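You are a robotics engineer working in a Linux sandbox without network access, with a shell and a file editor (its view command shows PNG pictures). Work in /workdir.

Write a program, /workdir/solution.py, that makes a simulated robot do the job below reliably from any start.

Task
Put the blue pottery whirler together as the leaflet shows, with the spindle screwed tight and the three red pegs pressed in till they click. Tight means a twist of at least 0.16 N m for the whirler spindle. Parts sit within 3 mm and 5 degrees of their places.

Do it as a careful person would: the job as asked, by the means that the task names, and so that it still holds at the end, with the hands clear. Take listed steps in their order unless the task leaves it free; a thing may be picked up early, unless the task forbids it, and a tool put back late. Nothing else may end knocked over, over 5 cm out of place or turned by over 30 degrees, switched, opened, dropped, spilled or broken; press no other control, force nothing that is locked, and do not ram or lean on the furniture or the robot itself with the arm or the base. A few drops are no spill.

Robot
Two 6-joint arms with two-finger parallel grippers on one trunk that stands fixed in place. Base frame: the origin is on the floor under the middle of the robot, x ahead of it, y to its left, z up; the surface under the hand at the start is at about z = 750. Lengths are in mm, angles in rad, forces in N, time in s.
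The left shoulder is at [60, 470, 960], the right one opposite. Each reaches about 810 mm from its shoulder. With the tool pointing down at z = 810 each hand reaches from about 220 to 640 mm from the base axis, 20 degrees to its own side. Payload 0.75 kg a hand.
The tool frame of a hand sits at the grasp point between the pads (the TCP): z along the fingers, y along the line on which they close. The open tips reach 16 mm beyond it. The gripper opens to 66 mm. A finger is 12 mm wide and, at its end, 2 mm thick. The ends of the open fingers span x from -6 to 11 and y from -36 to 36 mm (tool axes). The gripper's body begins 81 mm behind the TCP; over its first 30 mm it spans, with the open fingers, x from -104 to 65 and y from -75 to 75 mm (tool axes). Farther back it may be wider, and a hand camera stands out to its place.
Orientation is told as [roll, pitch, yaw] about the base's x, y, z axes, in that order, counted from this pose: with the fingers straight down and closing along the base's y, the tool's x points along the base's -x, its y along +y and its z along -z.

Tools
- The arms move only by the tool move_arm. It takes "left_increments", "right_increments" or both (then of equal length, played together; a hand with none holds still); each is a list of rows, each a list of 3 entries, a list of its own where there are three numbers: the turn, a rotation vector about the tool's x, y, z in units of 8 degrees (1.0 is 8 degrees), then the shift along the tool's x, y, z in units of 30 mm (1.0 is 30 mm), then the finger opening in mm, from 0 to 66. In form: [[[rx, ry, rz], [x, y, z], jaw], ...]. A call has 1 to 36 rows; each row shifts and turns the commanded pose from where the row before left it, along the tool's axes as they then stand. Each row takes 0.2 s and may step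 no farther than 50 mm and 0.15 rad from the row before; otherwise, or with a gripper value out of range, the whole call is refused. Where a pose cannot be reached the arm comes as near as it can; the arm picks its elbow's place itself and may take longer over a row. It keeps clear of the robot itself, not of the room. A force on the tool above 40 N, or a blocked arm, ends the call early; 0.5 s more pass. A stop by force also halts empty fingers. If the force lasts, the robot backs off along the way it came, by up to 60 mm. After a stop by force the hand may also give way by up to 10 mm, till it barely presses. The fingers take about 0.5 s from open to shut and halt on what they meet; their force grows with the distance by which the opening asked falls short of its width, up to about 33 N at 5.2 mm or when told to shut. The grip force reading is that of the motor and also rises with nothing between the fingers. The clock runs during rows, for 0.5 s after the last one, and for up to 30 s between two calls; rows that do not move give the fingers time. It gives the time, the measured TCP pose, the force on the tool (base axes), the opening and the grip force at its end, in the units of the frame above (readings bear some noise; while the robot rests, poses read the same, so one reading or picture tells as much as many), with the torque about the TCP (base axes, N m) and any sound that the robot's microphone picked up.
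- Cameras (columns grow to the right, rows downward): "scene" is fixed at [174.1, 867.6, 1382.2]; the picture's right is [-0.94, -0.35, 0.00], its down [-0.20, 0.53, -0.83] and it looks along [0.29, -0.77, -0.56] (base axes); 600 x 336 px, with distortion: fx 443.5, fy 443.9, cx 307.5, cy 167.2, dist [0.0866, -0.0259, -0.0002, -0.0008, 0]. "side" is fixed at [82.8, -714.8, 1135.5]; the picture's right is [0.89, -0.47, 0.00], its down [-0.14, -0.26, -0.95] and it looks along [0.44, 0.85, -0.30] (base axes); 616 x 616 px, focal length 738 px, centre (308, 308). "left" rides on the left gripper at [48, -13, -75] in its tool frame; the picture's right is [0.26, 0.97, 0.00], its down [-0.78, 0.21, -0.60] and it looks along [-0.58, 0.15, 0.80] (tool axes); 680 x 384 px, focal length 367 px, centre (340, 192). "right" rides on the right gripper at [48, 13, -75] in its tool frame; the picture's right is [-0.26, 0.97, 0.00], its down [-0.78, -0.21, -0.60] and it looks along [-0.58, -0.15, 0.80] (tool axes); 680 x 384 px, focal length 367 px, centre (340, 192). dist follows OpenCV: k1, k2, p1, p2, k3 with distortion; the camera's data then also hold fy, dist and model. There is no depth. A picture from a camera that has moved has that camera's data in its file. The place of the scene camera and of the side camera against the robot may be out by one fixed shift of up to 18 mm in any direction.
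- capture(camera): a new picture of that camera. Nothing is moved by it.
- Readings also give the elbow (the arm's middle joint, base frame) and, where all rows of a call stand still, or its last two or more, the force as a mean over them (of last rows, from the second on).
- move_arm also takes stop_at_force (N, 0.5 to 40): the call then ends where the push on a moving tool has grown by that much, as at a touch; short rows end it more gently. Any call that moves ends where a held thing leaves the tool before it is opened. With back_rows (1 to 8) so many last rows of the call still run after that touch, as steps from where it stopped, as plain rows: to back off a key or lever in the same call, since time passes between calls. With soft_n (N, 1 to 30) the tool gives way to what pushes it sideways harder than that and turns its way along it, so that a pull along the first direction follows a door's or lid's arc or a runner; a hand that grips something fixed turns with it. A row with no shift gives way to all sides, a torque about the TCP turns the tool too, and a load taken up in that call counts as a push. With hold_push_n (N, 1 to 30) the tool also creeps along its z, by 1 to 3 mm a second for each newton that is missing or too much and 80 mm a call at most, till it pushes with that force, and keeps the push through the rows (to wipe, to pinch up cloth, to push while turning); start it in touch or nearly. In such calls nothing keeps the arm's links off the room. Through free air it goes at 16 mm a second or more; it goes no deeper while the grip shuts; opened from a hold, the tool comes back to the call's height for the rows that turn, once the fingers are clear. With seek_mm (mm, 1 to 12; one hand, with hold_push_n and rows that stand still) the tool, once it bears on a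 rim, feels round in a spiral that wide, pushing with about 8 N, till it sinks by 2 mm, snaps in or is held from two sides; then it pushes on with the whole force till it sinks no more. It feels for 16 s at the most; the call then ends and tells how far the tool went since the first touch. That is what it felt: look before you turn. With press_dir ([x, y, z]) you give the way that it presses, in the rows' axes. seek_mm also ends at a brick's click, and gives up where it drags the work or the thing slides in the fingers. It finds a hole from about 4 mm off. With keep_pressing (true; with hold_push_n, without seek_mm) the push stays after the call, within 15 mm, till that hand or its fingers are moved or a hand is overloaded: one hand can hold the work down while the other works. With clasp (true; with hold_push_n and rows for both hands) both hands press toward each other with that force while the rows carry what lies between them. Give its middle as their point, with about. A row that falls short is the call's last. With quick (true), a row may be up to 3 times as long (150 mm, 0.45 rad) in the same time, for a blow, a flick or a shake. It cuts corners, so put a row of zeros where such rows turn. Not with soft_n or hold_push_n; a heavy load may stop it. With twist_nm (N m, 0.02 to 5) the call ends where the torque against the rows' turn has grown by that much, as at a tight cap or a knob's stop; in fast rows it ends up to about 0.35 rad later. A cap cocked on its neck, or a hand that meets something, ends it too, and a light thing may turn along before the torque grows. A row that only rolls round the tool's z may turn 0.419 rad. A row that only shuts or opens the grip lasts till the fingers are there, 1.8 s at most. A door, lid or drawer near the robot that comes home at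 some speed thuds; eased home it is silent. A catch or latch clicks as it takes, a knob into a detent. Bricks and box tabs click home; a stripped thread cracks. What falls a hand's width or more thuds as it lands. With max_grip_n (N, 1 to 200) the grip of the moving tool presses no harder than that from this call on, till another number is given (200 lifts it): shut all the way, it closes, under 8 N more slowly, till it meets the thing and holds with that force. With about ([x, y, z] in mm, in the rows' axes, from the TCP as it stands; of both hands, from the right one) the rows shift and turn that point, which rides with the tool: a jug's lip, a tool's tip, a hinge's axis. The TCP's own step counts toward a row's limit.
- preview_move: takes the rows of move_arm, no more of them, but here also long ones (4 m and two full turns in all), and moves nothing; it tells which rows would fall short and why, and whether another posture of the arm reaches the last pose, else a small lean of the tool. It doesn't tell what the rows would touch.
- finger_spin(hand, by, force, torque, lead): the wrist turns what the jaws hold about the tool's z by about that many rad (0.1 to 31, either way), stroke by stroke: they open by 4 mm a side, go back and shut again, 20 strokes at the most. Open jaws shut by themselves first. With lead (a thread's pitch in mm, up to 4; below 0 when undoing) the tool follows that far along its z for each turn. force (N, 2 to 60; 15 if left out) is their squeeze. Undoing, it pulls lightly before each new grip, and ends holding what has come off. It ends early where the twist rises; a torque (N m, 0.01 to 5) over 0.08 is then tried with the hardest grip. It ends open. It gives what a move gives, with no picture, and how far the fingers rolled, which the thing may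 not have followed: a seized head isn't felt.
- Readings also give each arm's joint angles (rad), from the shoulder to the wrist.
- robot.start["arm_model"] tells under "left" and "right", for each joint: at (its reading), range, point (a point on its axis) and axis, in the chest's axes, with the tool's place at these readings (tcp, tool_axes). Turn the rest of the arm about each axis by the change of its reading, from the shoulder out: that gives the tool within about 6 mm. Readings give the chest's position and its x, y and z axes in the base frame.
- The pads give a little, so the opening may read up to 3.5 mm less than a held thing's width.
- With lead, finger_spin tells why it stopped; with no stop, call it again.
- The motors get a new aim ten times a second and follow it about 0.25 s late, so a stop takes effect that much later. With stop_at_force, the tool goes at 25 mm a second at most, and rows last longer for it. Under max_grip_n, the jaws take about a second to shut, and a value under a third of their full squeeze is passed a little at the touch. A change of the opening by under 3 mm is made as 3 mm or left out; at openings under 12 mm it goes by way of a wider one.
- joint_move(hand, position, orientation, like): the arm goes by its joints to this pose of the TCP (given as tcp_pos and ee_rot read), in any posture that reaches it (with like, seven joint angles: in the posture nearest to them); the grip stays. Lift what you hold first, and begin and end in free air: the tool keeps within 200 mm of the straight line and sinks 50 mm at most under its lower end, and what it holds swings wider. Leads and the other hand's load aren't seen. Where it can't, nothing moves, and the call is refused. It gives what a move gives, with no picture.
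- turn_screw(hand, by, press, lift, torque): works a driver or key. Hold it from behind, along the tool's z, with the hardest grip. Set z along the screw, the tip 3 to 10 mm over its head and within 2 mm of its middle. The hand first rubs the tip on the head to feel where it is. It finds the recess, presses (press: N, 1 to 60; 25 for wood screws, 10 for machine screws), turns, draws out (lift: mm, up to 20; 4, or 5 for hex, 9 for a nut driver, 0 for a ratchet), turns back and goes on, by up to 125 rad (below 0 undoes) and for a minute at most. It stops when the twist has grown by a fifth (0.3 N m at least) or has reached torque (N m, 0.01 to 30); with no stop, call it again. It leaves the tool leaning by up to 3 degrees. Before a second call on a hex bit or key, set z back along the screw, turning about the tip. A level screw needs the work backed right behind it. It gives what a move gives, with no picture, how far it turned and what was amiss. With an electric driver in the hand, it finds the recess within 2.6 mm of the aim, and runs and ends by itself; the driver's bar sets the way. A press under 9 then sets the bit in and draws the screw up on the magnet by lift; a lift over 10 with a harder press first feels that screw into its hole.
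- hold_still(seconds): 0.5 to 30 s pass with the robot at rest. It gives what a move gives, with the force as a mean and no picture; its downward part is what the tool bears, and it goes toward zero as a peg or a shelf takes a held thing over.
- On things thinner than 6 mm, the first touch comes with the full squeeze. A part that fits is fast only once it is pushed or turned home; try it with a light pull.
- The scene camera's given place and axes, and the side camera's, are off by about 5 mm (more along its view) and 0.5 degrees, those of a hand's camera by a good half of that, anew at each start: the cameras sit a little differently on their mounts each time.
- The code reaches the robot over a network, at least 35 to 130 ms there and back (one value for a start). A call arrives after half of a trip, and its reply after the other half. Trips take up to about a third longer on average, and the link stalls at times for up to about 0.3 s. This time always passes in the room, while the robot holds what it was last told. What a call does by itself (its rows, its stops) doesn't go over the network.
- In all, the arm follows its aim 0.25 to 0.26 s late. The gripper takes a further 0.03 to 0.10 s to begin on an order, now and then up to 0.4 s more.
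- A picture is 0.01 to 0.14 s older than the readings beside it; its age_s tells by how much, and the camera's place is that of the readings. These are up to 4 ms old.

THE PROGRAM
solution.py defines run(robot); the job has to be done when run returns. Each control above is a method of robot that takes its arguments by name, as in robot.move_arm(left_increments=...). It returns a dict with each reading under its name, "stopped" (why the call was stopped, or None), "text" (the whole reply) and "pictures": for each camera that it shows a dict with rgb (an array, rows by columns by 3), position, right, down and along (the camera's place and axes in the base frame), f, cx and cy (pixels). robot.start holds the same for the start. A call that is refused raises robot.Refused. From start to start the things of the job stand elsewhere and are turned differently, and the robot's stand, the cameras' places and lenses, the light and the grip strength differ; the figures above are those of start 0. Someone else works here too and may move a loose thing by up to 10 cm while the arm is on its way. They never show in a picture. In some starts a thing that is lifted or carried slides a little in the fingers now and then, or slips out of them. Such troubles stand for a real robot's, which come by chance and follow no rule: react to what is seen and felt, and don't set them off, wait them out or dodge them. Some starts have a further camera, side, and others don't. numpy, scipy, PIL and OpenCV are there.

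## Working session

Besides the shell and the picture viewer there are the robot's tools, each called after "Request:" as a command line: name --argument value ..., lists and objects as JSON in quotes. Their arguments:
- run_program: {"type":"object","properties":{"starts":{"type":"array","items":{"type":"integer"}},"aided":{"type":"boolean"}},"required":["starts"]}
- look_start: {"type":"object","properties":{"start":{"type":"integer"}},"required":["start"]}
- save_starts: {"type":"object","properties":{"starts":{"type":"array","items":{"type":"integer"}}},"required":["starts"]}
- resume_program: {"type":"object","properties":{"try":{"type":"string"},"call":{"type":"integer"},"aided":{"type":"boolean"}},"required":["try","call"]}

Start 0 reads:
clock: 0.0
left_tcp_pos: [338.5, 103.2, 1029.9]
left_ee_rot: [0.019, 0.014, -0.004]
left_contact_force: [-0.9, -0.3, 1.0]
left_torque: [-0.05, -0.04, -0.01]
left_width: 66.0
left_gripper_force: 0.1
left_joint angles: [0.922, 0.375, 0.0, 1.154, 0.0, 1.635, 0.918]
left_elbow: [160.0, 338.0, 1217.0]
right_tcp_pos: [376.1, -180.8, 1006.9]
right_ee_rot: [-0.012, 0.016, 0.005]
right_contact_force: [0.1, -0.5, -0.8]
right_torque: [-0.04, -0.02, 0.0]
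right_width: 66.0
right_gripper_force: 0.0
right_joint angles: [0.74, 0.257, 0.0, 1.408, 0.002, 1.497, 0.735]
right_elbow: [159.0, -379.9, 1234.9]
chest position: [-0.0, 0.0, 959.8]
chest axes: [[1.0, 0.0, 0.0], [0.0, 1.0, 0.0], [0.0, 0.0, 1.0]]
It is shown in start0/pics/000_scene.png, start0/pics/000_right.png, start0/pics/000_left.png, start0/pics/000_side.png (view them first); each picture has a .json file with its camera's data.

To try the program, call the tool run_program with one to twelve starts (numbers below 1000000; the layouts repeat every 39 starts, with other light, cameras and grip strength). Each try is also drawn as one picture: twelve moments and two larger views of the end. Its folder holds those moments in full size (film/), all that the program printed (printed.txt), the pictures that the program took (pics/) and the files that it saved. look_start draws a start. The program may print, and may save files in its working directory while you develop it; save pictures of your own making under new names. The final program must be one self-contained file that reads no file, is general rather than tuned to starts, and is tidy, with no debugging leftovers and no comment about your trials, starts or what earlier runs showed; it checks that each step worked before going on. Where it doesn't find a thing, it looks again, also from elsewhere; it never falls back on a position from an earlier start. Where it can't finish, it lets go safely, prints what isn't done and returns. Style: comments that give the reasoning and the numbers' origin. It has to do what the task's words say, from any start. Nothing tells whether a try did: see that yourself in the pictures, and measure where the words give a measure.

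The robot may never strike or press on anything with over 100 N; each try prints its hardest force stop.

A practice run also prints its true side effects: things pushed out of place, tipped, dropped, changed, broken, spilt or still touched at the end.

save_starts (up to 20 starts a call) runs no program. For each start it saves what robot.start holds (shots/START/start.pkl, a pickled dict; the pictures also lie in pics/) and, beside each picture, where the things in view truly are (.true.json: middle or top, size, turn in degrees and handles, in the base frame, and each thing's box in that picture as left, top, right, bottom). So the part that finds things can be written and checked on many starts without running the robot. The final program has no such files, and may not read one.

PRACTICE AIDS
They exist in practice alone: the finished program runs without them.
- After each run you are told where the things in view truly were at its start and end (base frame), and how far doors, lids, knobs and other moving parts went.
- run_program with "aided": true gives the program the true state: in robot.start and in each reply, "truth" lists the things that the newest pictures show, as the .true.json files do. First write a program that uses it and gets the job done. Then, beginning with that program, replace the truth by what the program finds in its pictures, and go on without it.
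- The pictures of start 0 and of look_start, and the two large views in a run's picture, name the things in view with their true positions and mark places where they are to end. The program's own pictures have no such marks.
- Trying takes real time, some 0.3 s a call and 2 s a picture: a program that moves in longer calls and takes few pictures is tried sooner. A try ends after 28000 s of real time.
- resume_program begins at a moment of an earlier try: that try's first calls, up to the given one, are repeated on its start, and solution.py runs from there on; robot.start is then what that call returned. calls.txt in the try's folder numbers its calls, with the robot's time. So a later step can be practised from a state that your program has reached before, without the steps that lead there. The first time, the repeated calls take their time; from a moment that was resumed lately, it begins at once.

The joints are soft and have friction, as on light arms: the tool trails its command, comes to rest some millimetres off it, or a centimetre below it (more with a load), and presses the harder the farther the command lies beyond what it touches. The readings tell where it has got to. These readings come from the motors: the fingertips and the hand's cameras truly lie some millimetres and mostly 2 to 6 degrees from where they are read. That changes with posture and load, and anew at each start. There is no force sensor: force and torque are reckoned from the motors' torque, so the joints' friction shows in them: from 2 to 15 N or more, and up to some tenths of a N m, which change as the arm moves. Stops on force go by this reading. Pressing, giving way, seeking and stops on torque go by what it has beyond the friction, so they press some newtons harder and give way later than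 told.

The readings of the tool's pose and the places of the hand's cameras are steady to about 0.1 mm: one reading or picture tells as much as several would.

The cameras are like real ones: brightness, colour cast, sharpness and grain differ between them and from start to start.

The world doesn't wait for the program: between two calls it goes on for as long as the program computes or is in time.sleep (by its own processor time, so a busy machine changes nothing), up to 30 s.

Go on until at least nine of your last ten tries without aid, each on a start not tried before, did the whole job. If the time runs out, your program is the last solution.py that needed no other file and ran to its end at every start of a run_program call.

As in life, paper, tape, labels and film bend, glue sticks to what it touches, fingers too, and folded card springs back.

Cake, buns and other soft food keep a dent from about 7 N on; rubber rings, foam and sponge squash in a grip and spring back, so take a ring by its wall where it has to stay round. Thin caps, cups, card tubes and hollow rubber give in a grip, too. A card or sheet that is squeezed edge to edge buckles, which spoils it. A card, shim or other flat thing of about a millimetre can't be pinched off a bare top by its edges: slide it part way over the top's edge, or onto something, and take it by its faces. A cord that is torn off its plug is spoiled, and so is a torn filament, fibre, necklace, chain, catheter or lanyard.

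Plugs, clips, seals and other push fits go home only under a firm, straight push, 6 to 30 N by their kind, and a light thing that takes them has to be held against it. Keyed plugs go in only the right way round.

```bash
cd /workdir; ls -laR . | head -50; cat start0/pics/*.json; nproc; free -g; python3 -c "import numpy, scipy, cv2, PIL, sys; print(sys.version, numpy.__version__, scipy.__version__, cv2.__version__)"
```

```text
.:
total 16
drwxr-xr-x  4 agent agent 4096 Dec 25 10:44 .
drwxr-xr-x 22 root  root  4096 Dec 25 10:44 ..
drwxr-xr-x  2 agent agent 4096 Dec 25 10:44 pics
drwxr-xr-x  3 agent agent 4096 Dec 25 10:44 start0

./pics:
total 8
drwxr-xr-x 2 agent agent 4096 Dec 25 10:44 .
drwxr-xr-x 4 agent agent 4096 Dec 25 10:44 ..

./start0:
total 12
drwxr-xr-x 3 agent agent 4096 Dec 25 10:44 .
drwxr-xr-x 4 agent agent 4096 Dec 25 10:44 ..
drwxr-xr-x 2 agent agent 4096 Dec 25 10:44 pics

./start0/pics:
total 1492
drwxr-xr-x 2 agent agent   4096 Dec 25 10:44 .
drwxr-xr-x 3 agent agent   4096 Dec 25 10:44 ..
-rw-r--r-- 1 agent agent    194 Jan  1  1970 000_left.json
-rw-r--r-- 1 agent agent 367866 Jan  1  1970 000_left.png
-rw-r--r-- 1 agent agent    199 Jan  1  1970 000_right.json
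-rw-r--r-- 1 agent agent 318552 Jan  1  1970 000_right.png
-rw-r--r-- 1 agent agent    275 Jan  1  1970 000_scene.json
-rw-r--r-- 1 agent agent 294292 Jan  1  1970 000_scene.png
-rw-r--r-- 1 agent agent    195 Jan  1  1970 000_side.json
-rw-r--r-- 1 agent agent 516866 Jan  1  1970 000_side.png
{"position": [291.3, 89.3, 1105.0], "right": [-0.2531, 0.9673, 0.0209], "down": [0.784, 0.1924, 0.5901], "along": [0.5668, 0.1657, -0.8071], "f": 367.4, "cx": 340.0, "cy": 192.0, "age_s": 0.028}{"position": [328.6, -167.6, 1082.2], "right": [0.2509, 0.9679, -0.0168], "down": [0.7854, -0.1934, 0.5879], "along": [0.5658, -0.1607, -0.8087], "f": 367.4, "cx": 340.0, "cy": 192.0, "age_s": 0.026}{"position": [174.1, 867.6, 1382.2], "right": [-0.9354, -0.3535, 0.0], "down": [-0.199, 0.5266, -0.8265], "along": [0.2922, -0.7731, -0.563], "f": 443.5, "cx": 307.5, "cy": 167.2, "fy": 443.9, "dist": [0.0866, -0.0259, -0.0002, -0.0008, 0], "model": "radial", "age_s": 0.035}{"position": [82.8, -714.8, 1135.5], "right": [0.8852, -0.4653, 0.0], "down": [-0.1382, -0.2629, -0.9549], "along": [0.4443, 0.8452, -0.297], "f": 738.4, "cx": 308.0, "cy": 308.0, "age_s": 0.049}2
               total        used        free      shared  buff/cache   available
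Mem:               3           0           3           0           0           3
Swap:              0           0           0
3.13.15 (main, Aug  5 2026, 12:25:43) [GCC 15.3.0] 2.3.5 1.16.1 4.12.0
```

View /workdir/start0/pics/000_scene.png

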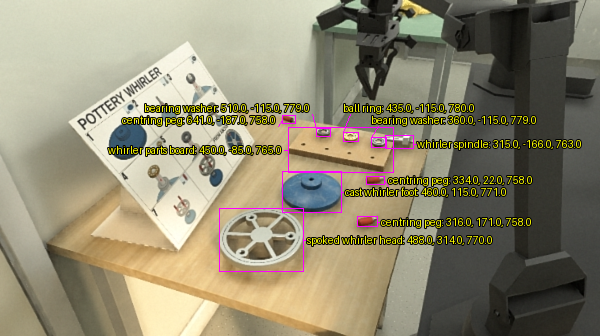

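View /workdir/start0/pics/000_right.png

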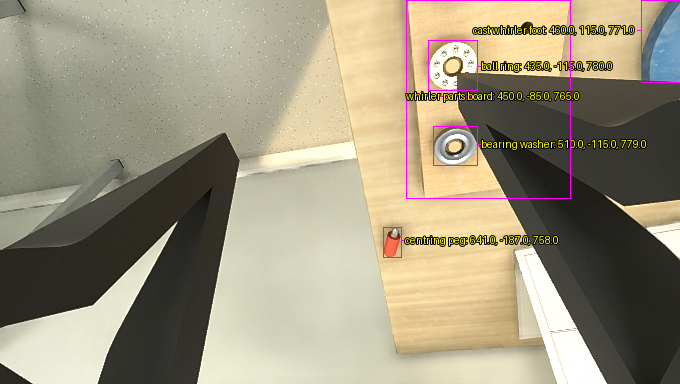

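View /workdir/start0/pics/000_left.png

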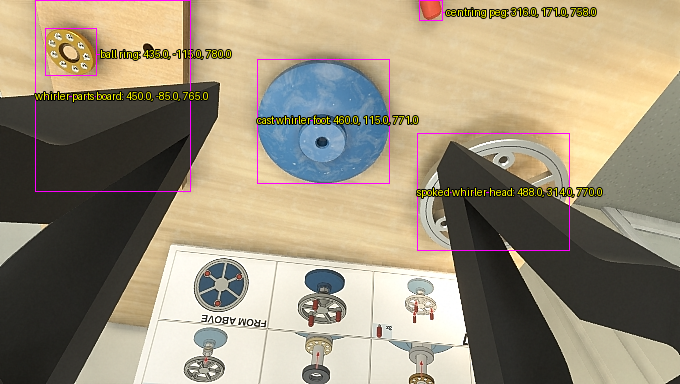

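View /workdir/start0/pics/000_side.png

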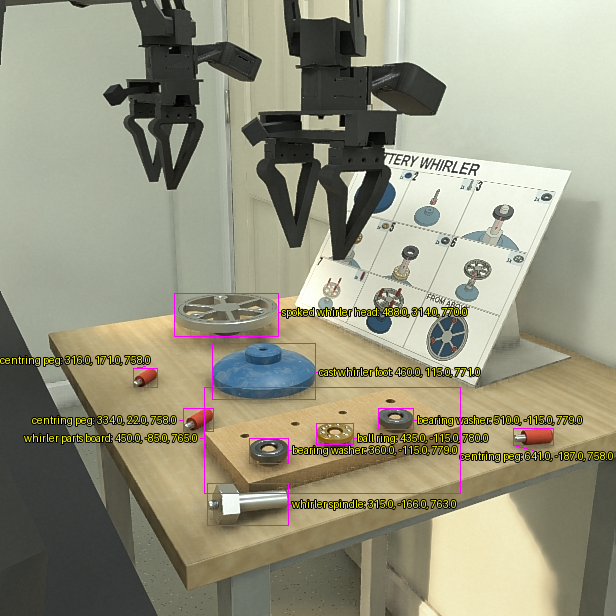

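Request:
save_starts --starts '[0,1,2,3,4,5,6,7,8,9,10,11,12,13,14,15,16,17,18,19]'

```text
shots/0: start.pkl, pics/000_scene.true.json, pics/000_right.true.json, pics/000_left.true.json, pics/000_side.true.json
shots/1: start.pkl, pics/000_scene.true.json, pics/000_right.true.json, pics/000_left.true.json, pics/000_side.true.json
shots/2: start.pkl, pics/000_scene.true.json, pics/000_right.true.json, pics/000_left.true.json, pics/000_side.true.json
shots/3: start.pkl, pics/000_scene.true.json, pics/000_right.true.json, pics/000_left.true.json, pics/000_side.true.json
shots/4: start.pkl, pics/000_scene.true.json, pics/000_right.true.json, pics/000_left.true.json, pics/000_side.true.json
shots/5: start.pkl, pics/000_scene.true.json, pics/000_right.true.json, pics/000_left.true.json, pics/000_side.true.json
shots/6: start.pkl, pics/000_scene.true.json, pics/000_right.true.json, pics/000_left.true.json, pics/000_side.true.json
shots/7: start.pkl, pics/000_scene.true.json, pics/000_right.true.json, pics/000_left.true.json, pics/000_side.true.json
shots/8: start.pkl, pics/000_scene.true.json, pics/000_right.true.json, pics/000_left.true.json, pics/000_side.true.json
shots/9: start.pkl, pics/000_scene.true.json, pics/000_right.true.json, pics/000_left.true.json, pics/000_side.true.json
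shots/10: start.pkl, pics/000_scene.true.json, pics/000_right.true.json, pics/000_left.true.json, pics/000_side.true.json
shots/11: start.pkl, pics/000_scene.true.json, pics/000_right.true.json, pics/000_left.true.json, pics/000_side.true.json
shots/12: start.pkl, pics/000_scene.true.json, pics/000_right.true.json, pics/000_left.true.json, pics/000_side.true.json
shots/13: start.pkl, pics/000_scene.true.json, pics/000_right.true.json, pics/000_left.true.json, pics/000_side.true.json
shots/14: start.pkl, pics/000_scene.true.json, pics/000_right.true.json, pics/000_left.true.json, pics/000_side.true.json
shots/15: start.pkl, pics/000_scene.true.json, pics/000_right.true.json, pics/000_left.true.json, pics/000_side.true.json
shots/16: start.pkl, pics/000_scene.true.json, pics/000_right.true.json, pics/000_left.true.json, pics/000_side.true.json
shots/17: start.pkl, pics/000_scene.true.json, pics/000_right.true.json, pics/000_left.true.json, pics/000_side.true.json
shots/18: start.pkl, pics/000_scene.true.json, pics/000_right.true.json, pics/000_left.true.json, pics/000_side.true.json
shots/19: start.pkl, pics/000_scene.true.json, pics/000_right.true.json, pics/000_left.true.json, pics/000_side.true.json
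```

Request:
save_starts --starts '[20,21,22,23,24,25,26,27,28,29,30,31,32,33,34,35,36,37,38]'

```text
shots/20: start.pkl, pics/000_scene.true.json, pics/000_right.true.json, pics/000_left.true.json, pics/000_side.true.json
shots/21: start.pkl, pics/000_scene.true.json, pics/000_right.true.json, pics/000_left.true.json, pics/000_side.true.json
shots/22: start.pkl, pics/000_scene.true.json, pics/000_right.true.json, pics/000_left.true.json, pics/000_side.true.json
shots/23: start.pkl, pics/000_scene.true.json, pics/000_right.true.json, pics/000_left.true.json, pics/000_side.true.json
shots/24: start.pkl, pics/000_scene.true.json, pics/000_right.true.json, pics/000_left.true.json, pics/000_side.true.json
shots/25: start.pkl, pics/000_scene.true.json, pics/000_right.true.json, pics/000_left.true.json, pics/000_side.true.json
shots/26: start.pkl, pics/000_scene.true.json, pics/000_right.true.json, pics/000_left.true.json, pics/000_side.true.json
shots/27: start.pkl, pics/000_scene.true.json, pics/000_right.true.json, pics/000_left.true.json, pics/000_side.true.json
shots/28: start.pkl, pics/000_scene.true.json, pics/000_right.true.json, pics/000_left.true.json, pics/000_side.true.json
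shots/29: start.pkl, pics/000_scene.true.json, pics/000_right.true.json, pics/000_left.true.json, pics/000_side.true.json
shots/30: start.pkl, pics/000_scene.true.json, pics/000_right.true.json, pics/000_left.true.json, pics/000_side.true.json
shots/31: start.pkl, pics/000_scene.true.json, pics/000_right.true.json, pics/000_left.true.json, pics/000_side.true.json
shots/32: start.pkl, pics/000_scene.true.json, pics/000_right.true.json, pics/000_left.true.json, pics/000_side.true.json
shots/33: start.pkl, pics/000_scene.true.json, pics/000_right.true.json, pics/000_left.true.json, pics/000_side.true.json
shots/34: start.pkl, pics/000_scene.true.json, pics/000_right.true.json, pics/000_left.true.json, pics/000_side.true.json
shots/35: start.pkl, pics/000_scene.true.json, pics/000_right.true.json, pics/000_left.true.json, pics/000_side.true.json
shots/36: start.pkl, pics/000_scene.true.json, pics/000_right.true.json, pics/000_left.true.json, pics/000_side.true.json
shots/37: start.pkl, pics/000_scene.true.json, pics/000_right.true.json, pics/000_left.true.json, pics/000_side.true.json
shots/38: start.pkl, pics/000_scene.true.json, pics/000_right.true.json, pics/000_left.true.json, pics/000_side.true.json
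```

```bash
cd /workdir; ls shots/0 shots/0/pics; cat shots/0/pics/000_scene.true.json; echo; python3 -c "
import pickle
s=pickle.load(open('shots/0/start.pkl','rb'))
for k,v in s.items():
    if k=='pictures':
        for c,p in v.items(): print(c,{a:(b.shape if a=='rgb' else b) for a,b in p.items()})
    else: print(k,repr(v))
"
```

```text
shots/0:
pics
start.pkl

shots/0/pics:
000_left.json
000_left.png
000_left.true.json
000_right.json
000_right.png
000_right.true.json
000_scene.json
000_scene.png
000_scene.true.json
000_side.json
000_side.png
000_side.true.json
{"time_s": 0.0, "things": [{"name": "bearing washer", "centre": [360.0, -115.0, 779.0], "size": [38.0, 38.0, 7.0], "yaw": 90.0, "tilt": 0, "foot_top_z": [776.0, 783.0], "box": [371, 137, 386, 147]}, {"name": "ball ring", "centre": [435.0, -115.0, 780.0], "size": [38.0, 38.0, 8.0], "yaw": 90.0, "tilt": 0, "foot_top_z": [776.0, 784.0], "box": [343, 132, 358, 141]}, {"name": "bearing washer", "centre": [510.0, -115.0, 779.0], "size": [38.0, 38.0, 7.0], "yaw": 90.0, "tilt": 0, "foot_top_z": [776.0, 783.0], "box": [316, 128, 330, 136]}, {"name": "spoked whirler head", "centre": [488.0, 314.0, 770.0], "size": [160.0, 160.0, 40.0], "yaw": -133.0, "tilt": 0, "foot_top_z": [750.0, 790.0], "box": [219, 208, 303, 271]}, {"name": "whirler spindle", "centre": [315.0, -166.0, 763.0], "size": [35.0, 30.0, 74.0], "yaw": 85.0, "tilt": 98, "foot_top_z": [743.0, 783.0], "box": [385, 135, 413, 148]}, {"name": "centring peg", "centre": [334.0, 22.0, 758.0], "size": [16.0, 16.0, 42.0], "yaw": -149.0, "tilt": 90, "foot_top_z": [750.0, 766.0], "box": [366, 176, 384, 184]}, {"name": "centring peg", "centre": [316.0, 171.0, 758.0], "size": [16.0, 16.0, 42.0], "yaw": -140.0, "tilt": 90, "foot_top_z": [750.0, 766.0], "box": [357, 216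, 377, 226]}, {"name": "centring peg", "centre": [641.0, -187.0, 758.0], "size": [16.0, 16.0, 42.0], "yaw": 162.0, "tilt": 90, "foot_top_z": [750.0, 766.0], "box": [282, 115, 295, 123]}, {"name": "whirler parts board", "centre": [450.0, -85.0, 765.0], "size": [120.0, 250.0, 31.0], "yaw": -90.0, "tilt": 0, "foot_top_z": [750.0, 781.0], "box": [288, 127, 393, 172]}, {"name": "cast whirler foot", "centre": [460.0, 115.0, 771.0], "size": [136.0, 136.0, 42.0], "yaw": -90.0, "tilt": 0, "foot_top_z": [750.0, 792.0], "box": [282, 171, 341, 212]}]}
stopped None
text 'clock: 0.0\nleft_tcp_pos: [338.5, 103.2, 1029.9]\nleft_ee_rot: [0.019, 0.014, -0.004]\nleft_contact_force: [-0.9, -0.3, 1.0]\nleft_torque: [-0.05, -0.04, -0.01]\nleft_width: 66.0\nleft_gripper_force: 0.1\nleft_joint angles: [0.922, 0.375, 0.0, 1.154, 0.0, 1.635, 0.918]\nleft_elbow: [160.0, 338.0, 1217.0]\nright_tcp_pos: [376.1, -180.8, 1006.9]\nright_ee_rot: [-0.012, 0.016, 0.005]\nright_contact_force: [0.1, -0.5, -0.8]\nright_torque: [-0.04, -0.02, 0.0]\nright_width: 66.0\nright_gripper_force: 0.0\nright_joint angles: [0.74, 0.257, 0.0, 1.408, 0.002, 1.497, 0.735]\nright_elbow: [159.0, -379.9, 1234.9]\nchest position: [-0.0, 0.0, 959.8]\nchest axes: [[1.0, 0.0, 0.0], [0.0, 1.0, 0.0], [0.0, 0.0, 1.0]]'
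clock 0.0
left_tcp_pos [338.5, 103.2, 1029.9]
left_ee_rot [0.019, 0.014, -0.004]
left_contact_force [-0.9, -0.3, 1.0]
left_torque [-0.05, -0.04, -0.01]
left_width 66.0
left_gripper_force 0.1
left_joint angles [0.922, 0.375, 0.0, 1.154, 0.0, 1.635, 0.918]
left_elbow [160.0, 338.0, 1217.0]
right_tcp_pos [376.1, -180.8, 1006.9]
right_ee_rot [-0.012, 0.016, 0.005]
right_contact_force [0.1, -0.5, -0.8]
right_torque [-0.04, -0.02, 0.0]
right_width 66.0
right_gripper_force 0.0
right_joint angles [0.74, 0.257, 0.0, 1.408, 0.002, 1.497, 0.735]
right_elbow [159.0, -379.9, 1234.9]
chest position [-0.0, 0.0, 959.8]
chest axes [[1.0, 0.0, 0.0], [0.0, 1.0, 0.0], [0.0, 0.0, 1.0]]
scene {'position': array([ 174.1,  867.6, 1382.2]), 'right': array([-0.9354, -0.3535,  0.    ]), 'down': array([-0.199 ,  0.5266, -0.8265]), 'along': array([ 0.2922, -0.7731, -0.563 ]), 'f': 443.5, 'cx': 307.5, 'cy': 167.2, 'fy': 443.9, 'dist': array([ 0.0866, -0.0259, -0.0002, -0.0008,  0.    ]), 'model': 'radial', 'age_s': 0.035, 'rgb': (336, 600, 3)}
right {'position': array([ 328.6, -167.6, 1082.2]), 'right': array([ 0.2509,  0.9679, -0.0168]), 'down': array([ 0.7854, -0.1934,  0.5879]), 'along': array([ 0.5658, -0.1607, -0.8087]), 'f': 367.4, 'cx': 340.0, 'cy': 192.0, 'age_s': 0.026, 'rgb': (384, 680, 3)}
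left {'position': array([ 291.3,   89.3, 1105. ]), 'right': array([-0.2531,  0.9673,  0.0209]), 'down': array([0.784 , 0.1924, 0.5901]), 'along': array([ 0.5668,  0.1657, -0.8071]), 'f': 367.4, 'cx': 340.0, 'cy': 192.0, 'age_s': 0.028, 'rgb': (384, 680, 3)}
side {'position': array([  82.8, -714.8, 1135.5]), 'right': array([ 0.8852, -0.4653,  0.    ]), 'down': array([-0.1382, -0.2629, -0.9549]), 'along': array([ 0.4443,  0.8452, -0.297 ]), 'f': 738.4, 'cx': 308.0, 'cy': 308.0, 'age_s': 0.049, 'rgb': (616, 616, 3)}
arm_model {'left': {'at': [0.92153, 0.37559, 0.0, 1.15454, 0.0, 1.63468, 0.91717], 'range': [[-3.05433, 3.05433], [-1.81514, 1.22173], [0.0, 0.0], [0.03491, 3.10669], [-3.05433, 3.05433], [-1.8326, 2.19911], [-3.05433, 3.05433]], 'point': [[60.0, 470.0, -48.0], [60.0, 470.0, 0.0], [60.0, 470.0, 0.0], [160.0, 338.2, 257.3], [280.8, 179.1, 265.4], [341.2, 99.5, 269.5], [339.8, 101.4, 164.8]], 'axis': [[0.0, 0.0, -1.0], [0.7965, 0.6046, 0.0], [0.0, 0.0, 0.0], [0.7965, 0.6046, 0.0], [-0.6041, 0.7959, -0.0407], [0.7965, 0.6046, 0.0], [0.0139, -0.0184, 0.9997]], 'slides': [False, False, False, False, False, False, False], 'tcp': [338.5, 103.1, 69.8], 'tool_axes': [[-0.9999, 0.0034, 0.0132], [0.0036, 0.9998, 0.0184], [-0.0131, 0.0184, -0.9997]]}, 'right': {'at': [0.74089, 0.25691, 0.0, 1.40848, 0.00105, 1.49662, 0.73513], 'range': [[-3.05433, 3.05433], [-1.81514, 1.22173], [0.0, 0.0], [0.03491, 3.10669], [-3.05433, 3.05433], [-1.8326, 2.19911], [-3.05433, 3.05433]], 'point': [[60.0, -470.0, -48.1], [60.0, -470.0, 0.0], [60.0, -470.0, 0.0], [158.8, -379.7, 275.0], [305.7, -245.3, 256.1], [379.1, -178.1, 246.7], [377.5, -179.5, 142.0]], 'axis': [[0.0, 0.0, 1.0], [-0.6749, 0.7379, 0.0], [0.0, 0.0, 0.0], [-0.6749, 0.7379, 0.0], [0.7346, 0.6719, -0.0945], [-0.6749, 0.7379,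 0.001], [-0.0158, -0.0131, -0.9998]], 'slides': [False, False, False, False, False, False, False], 'tcp': [376.0, -180.7, 47.0], 'tool_axes': [[-0.9999, -0.0047, 0.0151], [-0.0049, 0.9999, -0.013], [-0.015, -0.0131, -0.9998]]}}
```

```bash
cd /workdir; cat > /tmp/a.py <<'E'
import pickle, json, glob, numpy as np
for i in range(39):
    s=pickle.load(open(f'shots/{i}/start.pkl','rb'))
    things={}
    L=[]
    for f in glob.glob(f'shots/{i}/pics/*.true.json'):
        for t in json.load(open(f))['things']:
            key=(t['name'],tuple(t['centre']))
            things[key]=t
    print(i, [k for k in ('scene','side') if k in s], s['scene']['position'], s['scene']['rgb'].shape, round(s['scene']['f']), s['side']['position'] if 'side' in s else None, s['left']['rgb'].shape, s['left']['f'], s['left_tcp_pos'], s['right_tcp_pos'], s['chest position'])
    print('    ', '; '.join(f"{k[0].split()[-1]} {tuple(int(x) for x in k[1])} y{t['yaw']:.0f} t{t['tilt']}" for k,t in sorted(things.items())))
E
python3 /tmp/a.py
```

```text
Traceback (most recent call last):
  File "/tmp/a.py", line 10, in <module>
    print(i, [k for k in ('scene','side') if k in s], s['scene']['position'], s['scene']['rgb'].shape, round(s['scene']['f']), s['side']['position'] if 'side' in s else None, s['left']['rgb'].shape, s['left']['f'], s['left_tcp_pos'], s['right_tcp_pos'], s['chest position'])
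                                                      ~^^^^^^^^^
KeyError: 'scene'
```

```bash
cd /workdir; cat > /tmp/a.py <<'E'
import pickle, json, glob, numpy as np
for i in range(39):
    s=pickle.load(open(f'shots/{i}/start.pkl','rb'))
    things={}
    for f in glob.glob(f'shots/{i}/pics/*.true.json'):
        for t in json.load(open(f))['things']:
            key=(t['name'],tuple(t['centre']))
            things[key]=t
    p=s['pictures']
    print(i, 'side' in p, p['scene']['position'].round().astype(int), p['scene']['rgb'].shape[:2], round(p['scene']['f']), p['left']['rgb'].shape[:2], p['left']['f'], np.round(s['left_tcp_pos']).astype(int), np.round(s['right_tcp_pos']).astype(int))
    print('    ', '; '.join(f"{k[0].split()[-1]} {tuple(int(x) for x in k[1])}".replace(' ','')+f" y{t['yaw']:.0f}" for k,t in sorted(things.items())))
E
python3 /tmp/a.py
```

```text
0 True [ 174  868 1382] (336, 600) 444 (384, 680) 367.4 [ 338  103 1030] [ 376 -181 1007]
     ring(435,-115,780) y90; washer(360,-115,779) y90; washer(510,-115,779) y90; foot(460,115,771) y-90; peg(316,171,758) y-140; peg(334,22,758) y-149; peg(641,-187,758) y162; head(488,314,770) y-133; board(450,-85,765) y-90; spindle(315,-166,763) y85
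1 True [ 682 -497 1533] (336, 600) 365 (384, 680) 367.4 [351  26 988] [ 326 -262 1057]
     ring(524,-297,780) y96; washer(449,-305,779) y96; washer(598,-289,779) y96; foot(510,-35,771) y-90; peg(330,-200,758) y-89; peg(397,42,758) y-169; peg(630,-47,758) y118; head(570,175,770) y-178; board(535,-266,765) y-84; spindle(455,-194,772) y0
2 True [ 162  664 1519] (336, 600) 355 (384, 680) 367.4 [ 275   91 1078] [ 328 -130 1006]
     ring(435,-115,780) y90; washer(360,-115,779) y90; washer(510,-115,779) y90; foot(460,115,771) y-90; peg(317,45,758) y-164; peg(501,-187,758) y-138; peg(567,13,758) y-150; head(451,317,770) y-125; board(450,-85,765) y-90; spindle(326,122,763) y99
3 True [-503  999 1873] (336, 600) 444 (384, 680) 367.4 [ 338  104 1006] [ 396 -212  988]
     ring(378,-179,780) y86; washer(303,-175,779) y86; washer(453,-184,779) y86; foot(460,65,771) y-90; peg(336,114,758) y165; peg(461,-38,758) y85; peg(610,31,758) y16; head(417,245,770) y-99; board(395,-150,765) y-94; spindle(318,9,763) y-121
4 True [ 694 -523 1434] (336, 600) 364 (384, 680) 367.4 [ 363  207 1041] [ 326 -135 1044]
     ring(375,-146,780) y93; washer(300,-150,779) y93; washer(450,-143,779) y93; foot(460,115,771) y-90; peg(510,12,758) y164; peg(565,81,758) y-32; peg(615,-169,758) y69; leaflet(710,171,883) y-92; head(390,314,770) y105; board(388,-116,765) y-87; spindle(541,257,763) y-130
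5 True [ 630  520 1557] (336, 600) 343 (384, 680) 367.4 [ 270  108 1060] [ 394 -265 1021]
     ring(434,-169,780) y89; washer(359,-167,779) y89; washer(509,-170,779) y89; foot(410,65,771) y-90; peg(332,-210,758) y-69; peg(494,43,758) y-55; peg(517,144,758) y75; leaflet(717,-16,883) y-87; head(454,300,770) y-126; board(449,-139,765) y-91; spindle(548,40,763) y154
6 True [ 580  593 1445] (336, 600) 355 (384, 680) 367.4 [345  73 964] [ 469 -326  986]
     ring(388,-129,780) y89; washer(313,-128,779) y89; washer(463,-130,779) y89; foot(460,65,771) y-90; peg(297,80,758) y46; peg(572,-191,758) y-176; peg(574,130,758) y135; leaflet(743,67,883) y-81; head(431,266,770) y83; board(403,-99,765) y-91; spindle(423,-209,763) y-20
7 True [ 701  499 1568] (336, 600) 383 (384, 680) 367.4 [ 325  138 1006] [ 333 -114  992]
     ring(411,-131,780) y82; washer(337,-121,779) y82; washer(486,-141,779) y82; foot(460,115,771) y-90; peg(333,69,758) y86; peg(560,37,758) y-50; peg(574,95,758) y145; head(460,312,770) y-83; board(430,-103,765) y-98; spindle(369,10,763) y-86
8 True [ 258  765 1380] (336, 600) 444 (384, 680) 367.4 [344  78 992] [ 334 -251 1051]
     ring(485,-165,780) y90; washer(410,-165,779) y90; washer(560,-165,779) y90; foot(510,65,771) y-90; peg(335,-180,758) y24; peg(464,260,758) y52; peg(614,-9,758) y55; head(600,268,770) y85; board(500,-135,765) y-90; spindle(383,7,763) y73
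9 True [  80 -437 1611] (336, 600) 395 (384, 680) 367.4 [353  -9 966] [ 394 -405 1036]
     ring(385,-215,780) y90; washer(310,-215,779) y90; washer(460,-215,779) y90; foot(410,15,771) y-90; peg(452,-99,758) y139; peg(464,-272,758) y-97; peg(585,-212,758) y164; leaflet(715,57,883) y-94; head(461,224,770) y142; board(400,-185,765) y-90; spindle(360,-107,763) y-81
10 True [ -32 -183 1524] (336, 600) 413 (384, 680) 367.4 [386 159 965] [ 322 -145 1004]
     ring(476,-105,780) y95; washer(402,-111,779) y95; washer(551,-99,779) y95; foot(460,115,771) y-90; peg(301,-107,758) y-8; peg(563,75,758) y78; peg(604,46,758) y97; leaflet(752,147,883) y-96; head(496,313,770) y-75; board(489,-74,765) y-85; spindle(354,46,763) y7
11 True [ 233  668 1528] (336, 600) 353 (384, 680) 367.4 [ 278   82 1079] [ 307 -176 1066]
     ring(493,-82,780) y87; washer(418,-78,779) y87; washer(568,-87,779) y87; foot(460,115,771) y-90; peg(306,-8,758) y-177; peg(312,-118,758) y-177; peg(612,97,758) y-27; head(423,315,770) y156; board(510,-53,765) y-93; spindle(342,112,763) y36
12 True [ 237  790 1370] (336, 600) 370 (384, 680) 367.4 [344  82 997] [ 361 -209  992]
     ring(435,-115,780) y90; washer(360,-115,779) y90; washer(510,-115,779) y90; foot(460,115,771) y-90; peg(282,-120,758) y7; peg(382,7,758) y-31; peg(416,-179,758) y11; leaflet(735,182,883) y-95; head(407,323,770) y172; board(450,-85,765) y-90; spindle(572,-160,773) y163
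13 True [ 118  813 1416] (336, 600) 444 (384, 680) 367.4 [ 365  204 1037] [ 342  -85 1037]
     ring(471,-77,780) y90; washer(396,-76,779) y90; washer(546,-77,779) y90; foot(460,115,771) y-90; peg(281,46,758) y-127; peg(594,64,758) y-178; peg(640,-145,758) y166; leaflet(750,205,883) y-87; head(438,304,770) y-93; board(487,-47,765) y-90; spindle(304,157,763) y34
14 True [-125 -437 1325] (336, 600) 444 (384, 680) 367.4 [ 329  130 1038] [ 264 -118 1072]
     ring(402,-158,780) y91; washer(328,-158,779) y91; washer(477,-157,779) y91; foot(460,115,771) y-90; peg(514,-22,758) y125; peg(572,77,758) y85; peg(609,-87,758) y38; leaflet(739,164,883) y-90; head(423,322,770) y75; board(417,-127,765) y-89; spindle(317,70,763) y42
15 True [ 450 -480 1522] (336, 600) 396 (384, 680) 367.4 [ 263  124 1071] [ 308 -174 1093]
     ring(405,-127,780) y94; washer(331,-132,779) y94; washer(480,-123,779) y94; foot(410,65,771) y-90; peg(303,129,758) y-142; peg(306,-201,758) y139; peg(404,-250,758) y-14; head(435,280,770) y-133; board(419,-97,765) y-86; spindle(558,-33,771) y-68
16 True [ -14 -264 1570] (336, 600) 366 (384, 680) 367.4 [ 270  106 1081] [ 308 -174 1085]
     ring(410,-131,780) y98; washer(336,-141,779) y98; washer(484,-121,779) y98; foot(460,115,771) y-90; peg(342,86,758) y77; peg(363,247,758) y-175; peg(577,117,758) y168; head(543,302,770) y0; board(421,-99,765) y-82; spindle(560,-149,763) y-37
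17 True [ 727  409 1596] (336, 600) 351 (384, 680) 367.4 [ 333  118 1035] [ 332 -120 1002]
     ring(414,-119,780) y86; washer(339,-114,779) y86; washer(489,-125,779) y86; foot(460,115,771) y-90; peg(287,146,758) y132; peg(300,-203,758) y23; peg(389,3,758) y45; head(457,331,770) y2; board(431,-91,765) y-94; spindle(588,164,763) y-1
18 True [  55 -381 1549] (336, 600) 370 (384, 680) 367.4 [ 335  111 1010] [ 402 -239 1016]
     ring(465,-143,780) y83; washer(391,-134,779) y83; washer(540,-152,779) y83; foot(460,115,771) y-90; peg(294,-145,758) y49; peg(342,152,758) y-109; peg(528,6,758) y-155; head(484,308,770) y124; board(484,-115,765) y-97; spindle(321,-22,763) y1
19 True [ 315  787 1455] (336, 600) 406 (384, 680) 367.4 [ 371  191 1009] [ 269 -106 1072]
     ring(435,-115,780) y90; washer(360,-115,779) y90; washer(510,-115,779) y90; foot(460,115,771) y-90; peg(345,153,758) y24; peg(399,7,758) y4; peg(623,-127,758) y-168; leaflet(742,127,883) y-98; head(413,309,770) y93; board(450,-85,765) y-90; spindle(342,36,763) y-178
20 True [-140 -438 1340] (336, 600) 444 (384, 680) 367.4 [ 325  140 1047] [ 367 -198  991]
     ring(409,-122,780) y90; washer(334,-122,779) y90; washer(484,-122,779) y90; foot(460,115,771) y-90; peg(341,164,758) y-64; peg(550,-192,758) y-65; peg(559,57,758) y112; head(446,320,770) y-173; board(424,-92,765) y-90; spindle(300,51,763) y-130
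21 True [ 233  609 1470] (336, 600) 357 (384, 680) 367.4 [352  -2 962] [ 350 -396 1008]
     ring(435,-215,780) y90; washer(360,-215,779) y90; washer(510,-215,779) y90; foot(460,15,771) y-90; peg(293,-221,758) y69; peg(348,-66,758) y-11; peg(611,-194,758) y64; leaflet(763,51,883) y-92; head(511,205,770) y156; board(450,-185,765) y-90; spindle(587,-276,763) y68
22 True [ 159  737 1402] (336, 600) 359 (384, 680) 367.4 [ 324  142 1049] [ 337 -102  988]
     ring(435,-115,780) y90; washer(360,-115,779) y90; washer(510,-115,779) y90; foot(460,115,771) y-90; peg(375,-169,758) y-3; peg(477,13,758) y-88; peg(582,233,758) y-44; head(347,348,770) y95; board(450,-85,765) y-90; spindle(597,179,763) y-124
23 True [ 645 -364 1576] (336, 600) 359 (384, 680) 367.4 [ 333  117 1018] [ 322 -145 1040]
     ring(423,-154,780) y92; washer(348,-157,779) y92; washer(497,-152,779) y92; foot(460,115,771) y-90; peg(324,48,758) y-137; peg(539,1,758) y172; peg(604,-160,758) y-36; head(351,288,770) y-97; board(436,-124,765) y-88; spindle(599,82,763) y150
24 True [ -38 -370 1589] (336, 600) 444 (384, 680) 367.4 [ 330  127 1027] [ 384 -162  965]
     ring(421,-94,780) y82; washer(346,-83,779) y82; washer(495,-105,779) y82; foot(460,115,771) y-90; peg(299,171,758) y-162; peg(446,-159,758) y3; peg(566,134,758) y178; head(423,320,770) y-126; board(440,-67,765) y-98; spindle(659,-173,763) y152
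25 True [ 282  770 1395] (336, 600) 403 (384, 680) 367.4 [ 333  120 1015] [ 360 -212 1056]
     ring(435,-115,780) y90; washer(360,-115,779) y90; washer(510,-115,779) y90; foot(460,115,771) y-90; peg(277,7,758) y74; peg(287,-127,758) y-141; peg(579,16,758) y17; head(487,296,770) y-1; board(450,-85,765) y-90; spindle(630,-115,763) y-142
26 True [ -10 -439 1537] (336, 600) 398 (384, 680) 367.4 [352   2 962] [ 350 -308  988]
     ring(401,-276,780) y88; washer(326,-274,779) y88; washer(476,-279,779) y88; foot(410,-35,771) y-90; peg(275,42,758) y-58; peg(288,-135,758) y69; peg(548,-1,758) y-54; leaflet(718,-42,883) y-88; head(459,155,770) y-101; board(417,-247,765) y-92; spindle(487,-147,763) y-44
27 True [ 302  674 1588] (336, 600) 330 (384, 680) 367.4 [ 309  174 1063] [343 -81 991]
     ring(435,-15,780) y90; washer(360,-15,779) y90; washer(510,-15,779) y90; foot(460,215,771) y-90; peg(326,264,758) y25; peg(363,102,758) y-1; peg(607,143,758) y129; head(518,413,770) y158; board(450,15,765) y-90; spindle(512,-86,763) y158
28 True [  88 1014 1540] (336, 600) 444 (384, 680) 367.4 [ 288   20 1054] [ 407 -310 1026]
     ring(389,-165,780) y93; washer(314,-169,779) y93; washer(464,-161,779) y93; foot(410,65,771) y-90; peg(300,-23,758) y177; peg(427,-229,758) y178; peg(570,-133,758) y-110; head(459,277,770) y-66; board(402,-134,765) y-87; spindle(258,-124,771) y98
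29 True [  27  944 1574] (336, 600) 444 (384, 680) 367.4 [ 276   88 1057] [ 444 -262  989]
     ring(437,-170,780) y91; washer(362,-171,779) y91; washer(512,-168,779) y91; foot(460,65,771) y-90; peg(285,56,758) y-40; peg(592,7,758) y-120; peg(615,-105,758) y134; head(384,268,770) y-154; board(451,-139,765) y-89; spindle(560,-51,763) y-103
30 True [-124 -456 1419] (336, 600) 444 (384, 680) 367.4 [351  34 963] [ 331 -295 1043]
     ring(385,-126,780) y92; washer(310,-129,779) y92; washer(460,-123,779) y92; foot(410,65,771) y-90; peg(231,-207,758) y11; peg(255,127,758) y77; peg(611,-187,758) y-6; leaflet(701,117,883) y-91; head(371,257,770) y-82; board(399,-95,765) y-88; spindle(443,-216,763) y-108
31 True [ 200  577 1583] (336, 600) 344 (384, 680) 367.4 [ 267  114 1082] [ 324 -141 1017]
     ring(478,-150,780) y88; washer(403,-147,779) y88; washer(553,-153,779) y88; foot(460,115,771) y-90; peg(300,157,758) y-146; peg(315,82,758) y71; peg(336,-17,758) y-12; head(440,311,770) y-172; board(495,-121,765) y-92; spindle(599,8,763) y39
32 True [ 142 -636 1369] (336, 600) 410 (384, 680) 367.4 [352  19 962] [ 348 -313 1018]
     ring(431,-223,780) y89; washer(356,-221,779) y89; washer(506,-225,779) y89; foot(510,15,771) y-90; peg(377,64,758) y-167; peg(436,-297,758) y152; peg(530,-294,758) y101; leaflet(783,-67,883) y-93; head(547,211,770) y-36; board(446,-194,765) y-91; spindle(371,-48,763) y-52
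33 True [ 188 1087 1524] (336, 600) 444 (384, 680) 367.4 [ 330  124 1022] [ 376 -181  989]
     ring(435,-115,780) y90; washer(360,-115,779) y90; washer(510,-115,779) y90; foot(460,115,771) y-90; peg(328,163,758) y12; peg(401,9,758) y-20; peg(586,63,758) y-68; head(446,295,770) y90; board(450,-85,765) y-90; spindle(430,-201,763) y69
34 True [ 295  726 1514] (336, 600) 357 (384, 680) 367.4 [ 323  146 1025] [ 271 -101 1068]
     ring(429,-83,780) y96; washer(355,-91,779) y96; washer(504,-76,779) y96; foot(460,165,771) y-90; peg(346,302,758) y1; peg(347,89,758) y-29; peg(347,145,758) y-18; head(504,359,770) y62; board(441,-52,765) y-84; spindle(579,151,763) y-23
35 True [ 190  718 1427] (336, 600) 371 (384, 680) 367.4 [ 320  150 1034] [ 358 -216 1058]
     ring(465,-141,780) y95; washer(390,-147,779) y95; washer(540,-135,779) y95; foot(460,115,771) y-90; peg(341,138,758) y116; peg(587,28,758) y100; peg(615,81,758) y-165; head(430,314,770) y94; board(478,-110,765) y-85; spindle(616,-122,771) y-15
36 True [ 115  861 1408] (336, 600) 385 (384, 680) 367.4 [ 305  180 1067] [ 341  -86 1008]
     ring(408,-17,780) y87; washer(334,-14,779) y87; washer(483,-21,779) y87; foot(460,215,771) y-90; peg(336,-95,758) y-18; peg(602,85,758) y28; peg(626,-22,758) y62; head(475,443,770) y58; board(425,12,765) y-93; spindle(439,86,763) y76
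37 True [ 658 -417 1505] (336, 600) 422 (384, 680) 367.4 [ 333  118 1040] [ 314 -163 1068]
     ring(391,-147,780) y88; washer(316,-145,779) y88; washer(466,-149,779) y88; foot(460,115,771) y-90; peg(404,-11,758) y-37; peg(559,296,758) y35; peg(593,-14,758) y-40; head(380,317,770) y-135; board(407,-117,765) y-92; spindle(598,152,763) y6
38 True [  52 -457 1534] (336, 600) 383 (384, 680) 367.4 [349  45 963] [ 415 -357 1050]
     ring(446,-262,780) y90; washer(371,-263,779) y90; washer(521,-262,779) y90; foot(460,-35,771) y-90; peg(330,-24,758) y27; peg(333,-130,758) y-56; peg(564,65,758) y-57; leaflet(751,40,883) y-88; head(404,158,770) y-29; board(460,-232,765) y-90; spindle(602,-193,764) y174
```

```bash
cd /workdir; cat > /tmp/b.py <<'E'
import pickle, numpy as np, cv2
def sheet(idx,cam,name,cols=3):
    ims=[]
    for i in idx:
        s=pickle.load(open(f'shots/{i}/start.pkl','rb'))
        im=s['pictures'][cam]['rgb'][...,::-1].copy()
        cv2.putText(im,str(i),(5,20),0,0.7,(0,0,255),2)
        ims.append(im)
    while len(ims)%cols: ims.append(ims[0]*0)
    cv2.imwrite(name,np.vstack([np.hstack(ims[i:i+cols]) for i in range(0,len(ims),cols)]))
sheet(range(1,13),'scene','/tmp/s1.png')
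sheet([1,12,15,28,35,38],'side','/tmp/s2.png')
E
python3 /tmp/b.py
```

```text
(no output)
```

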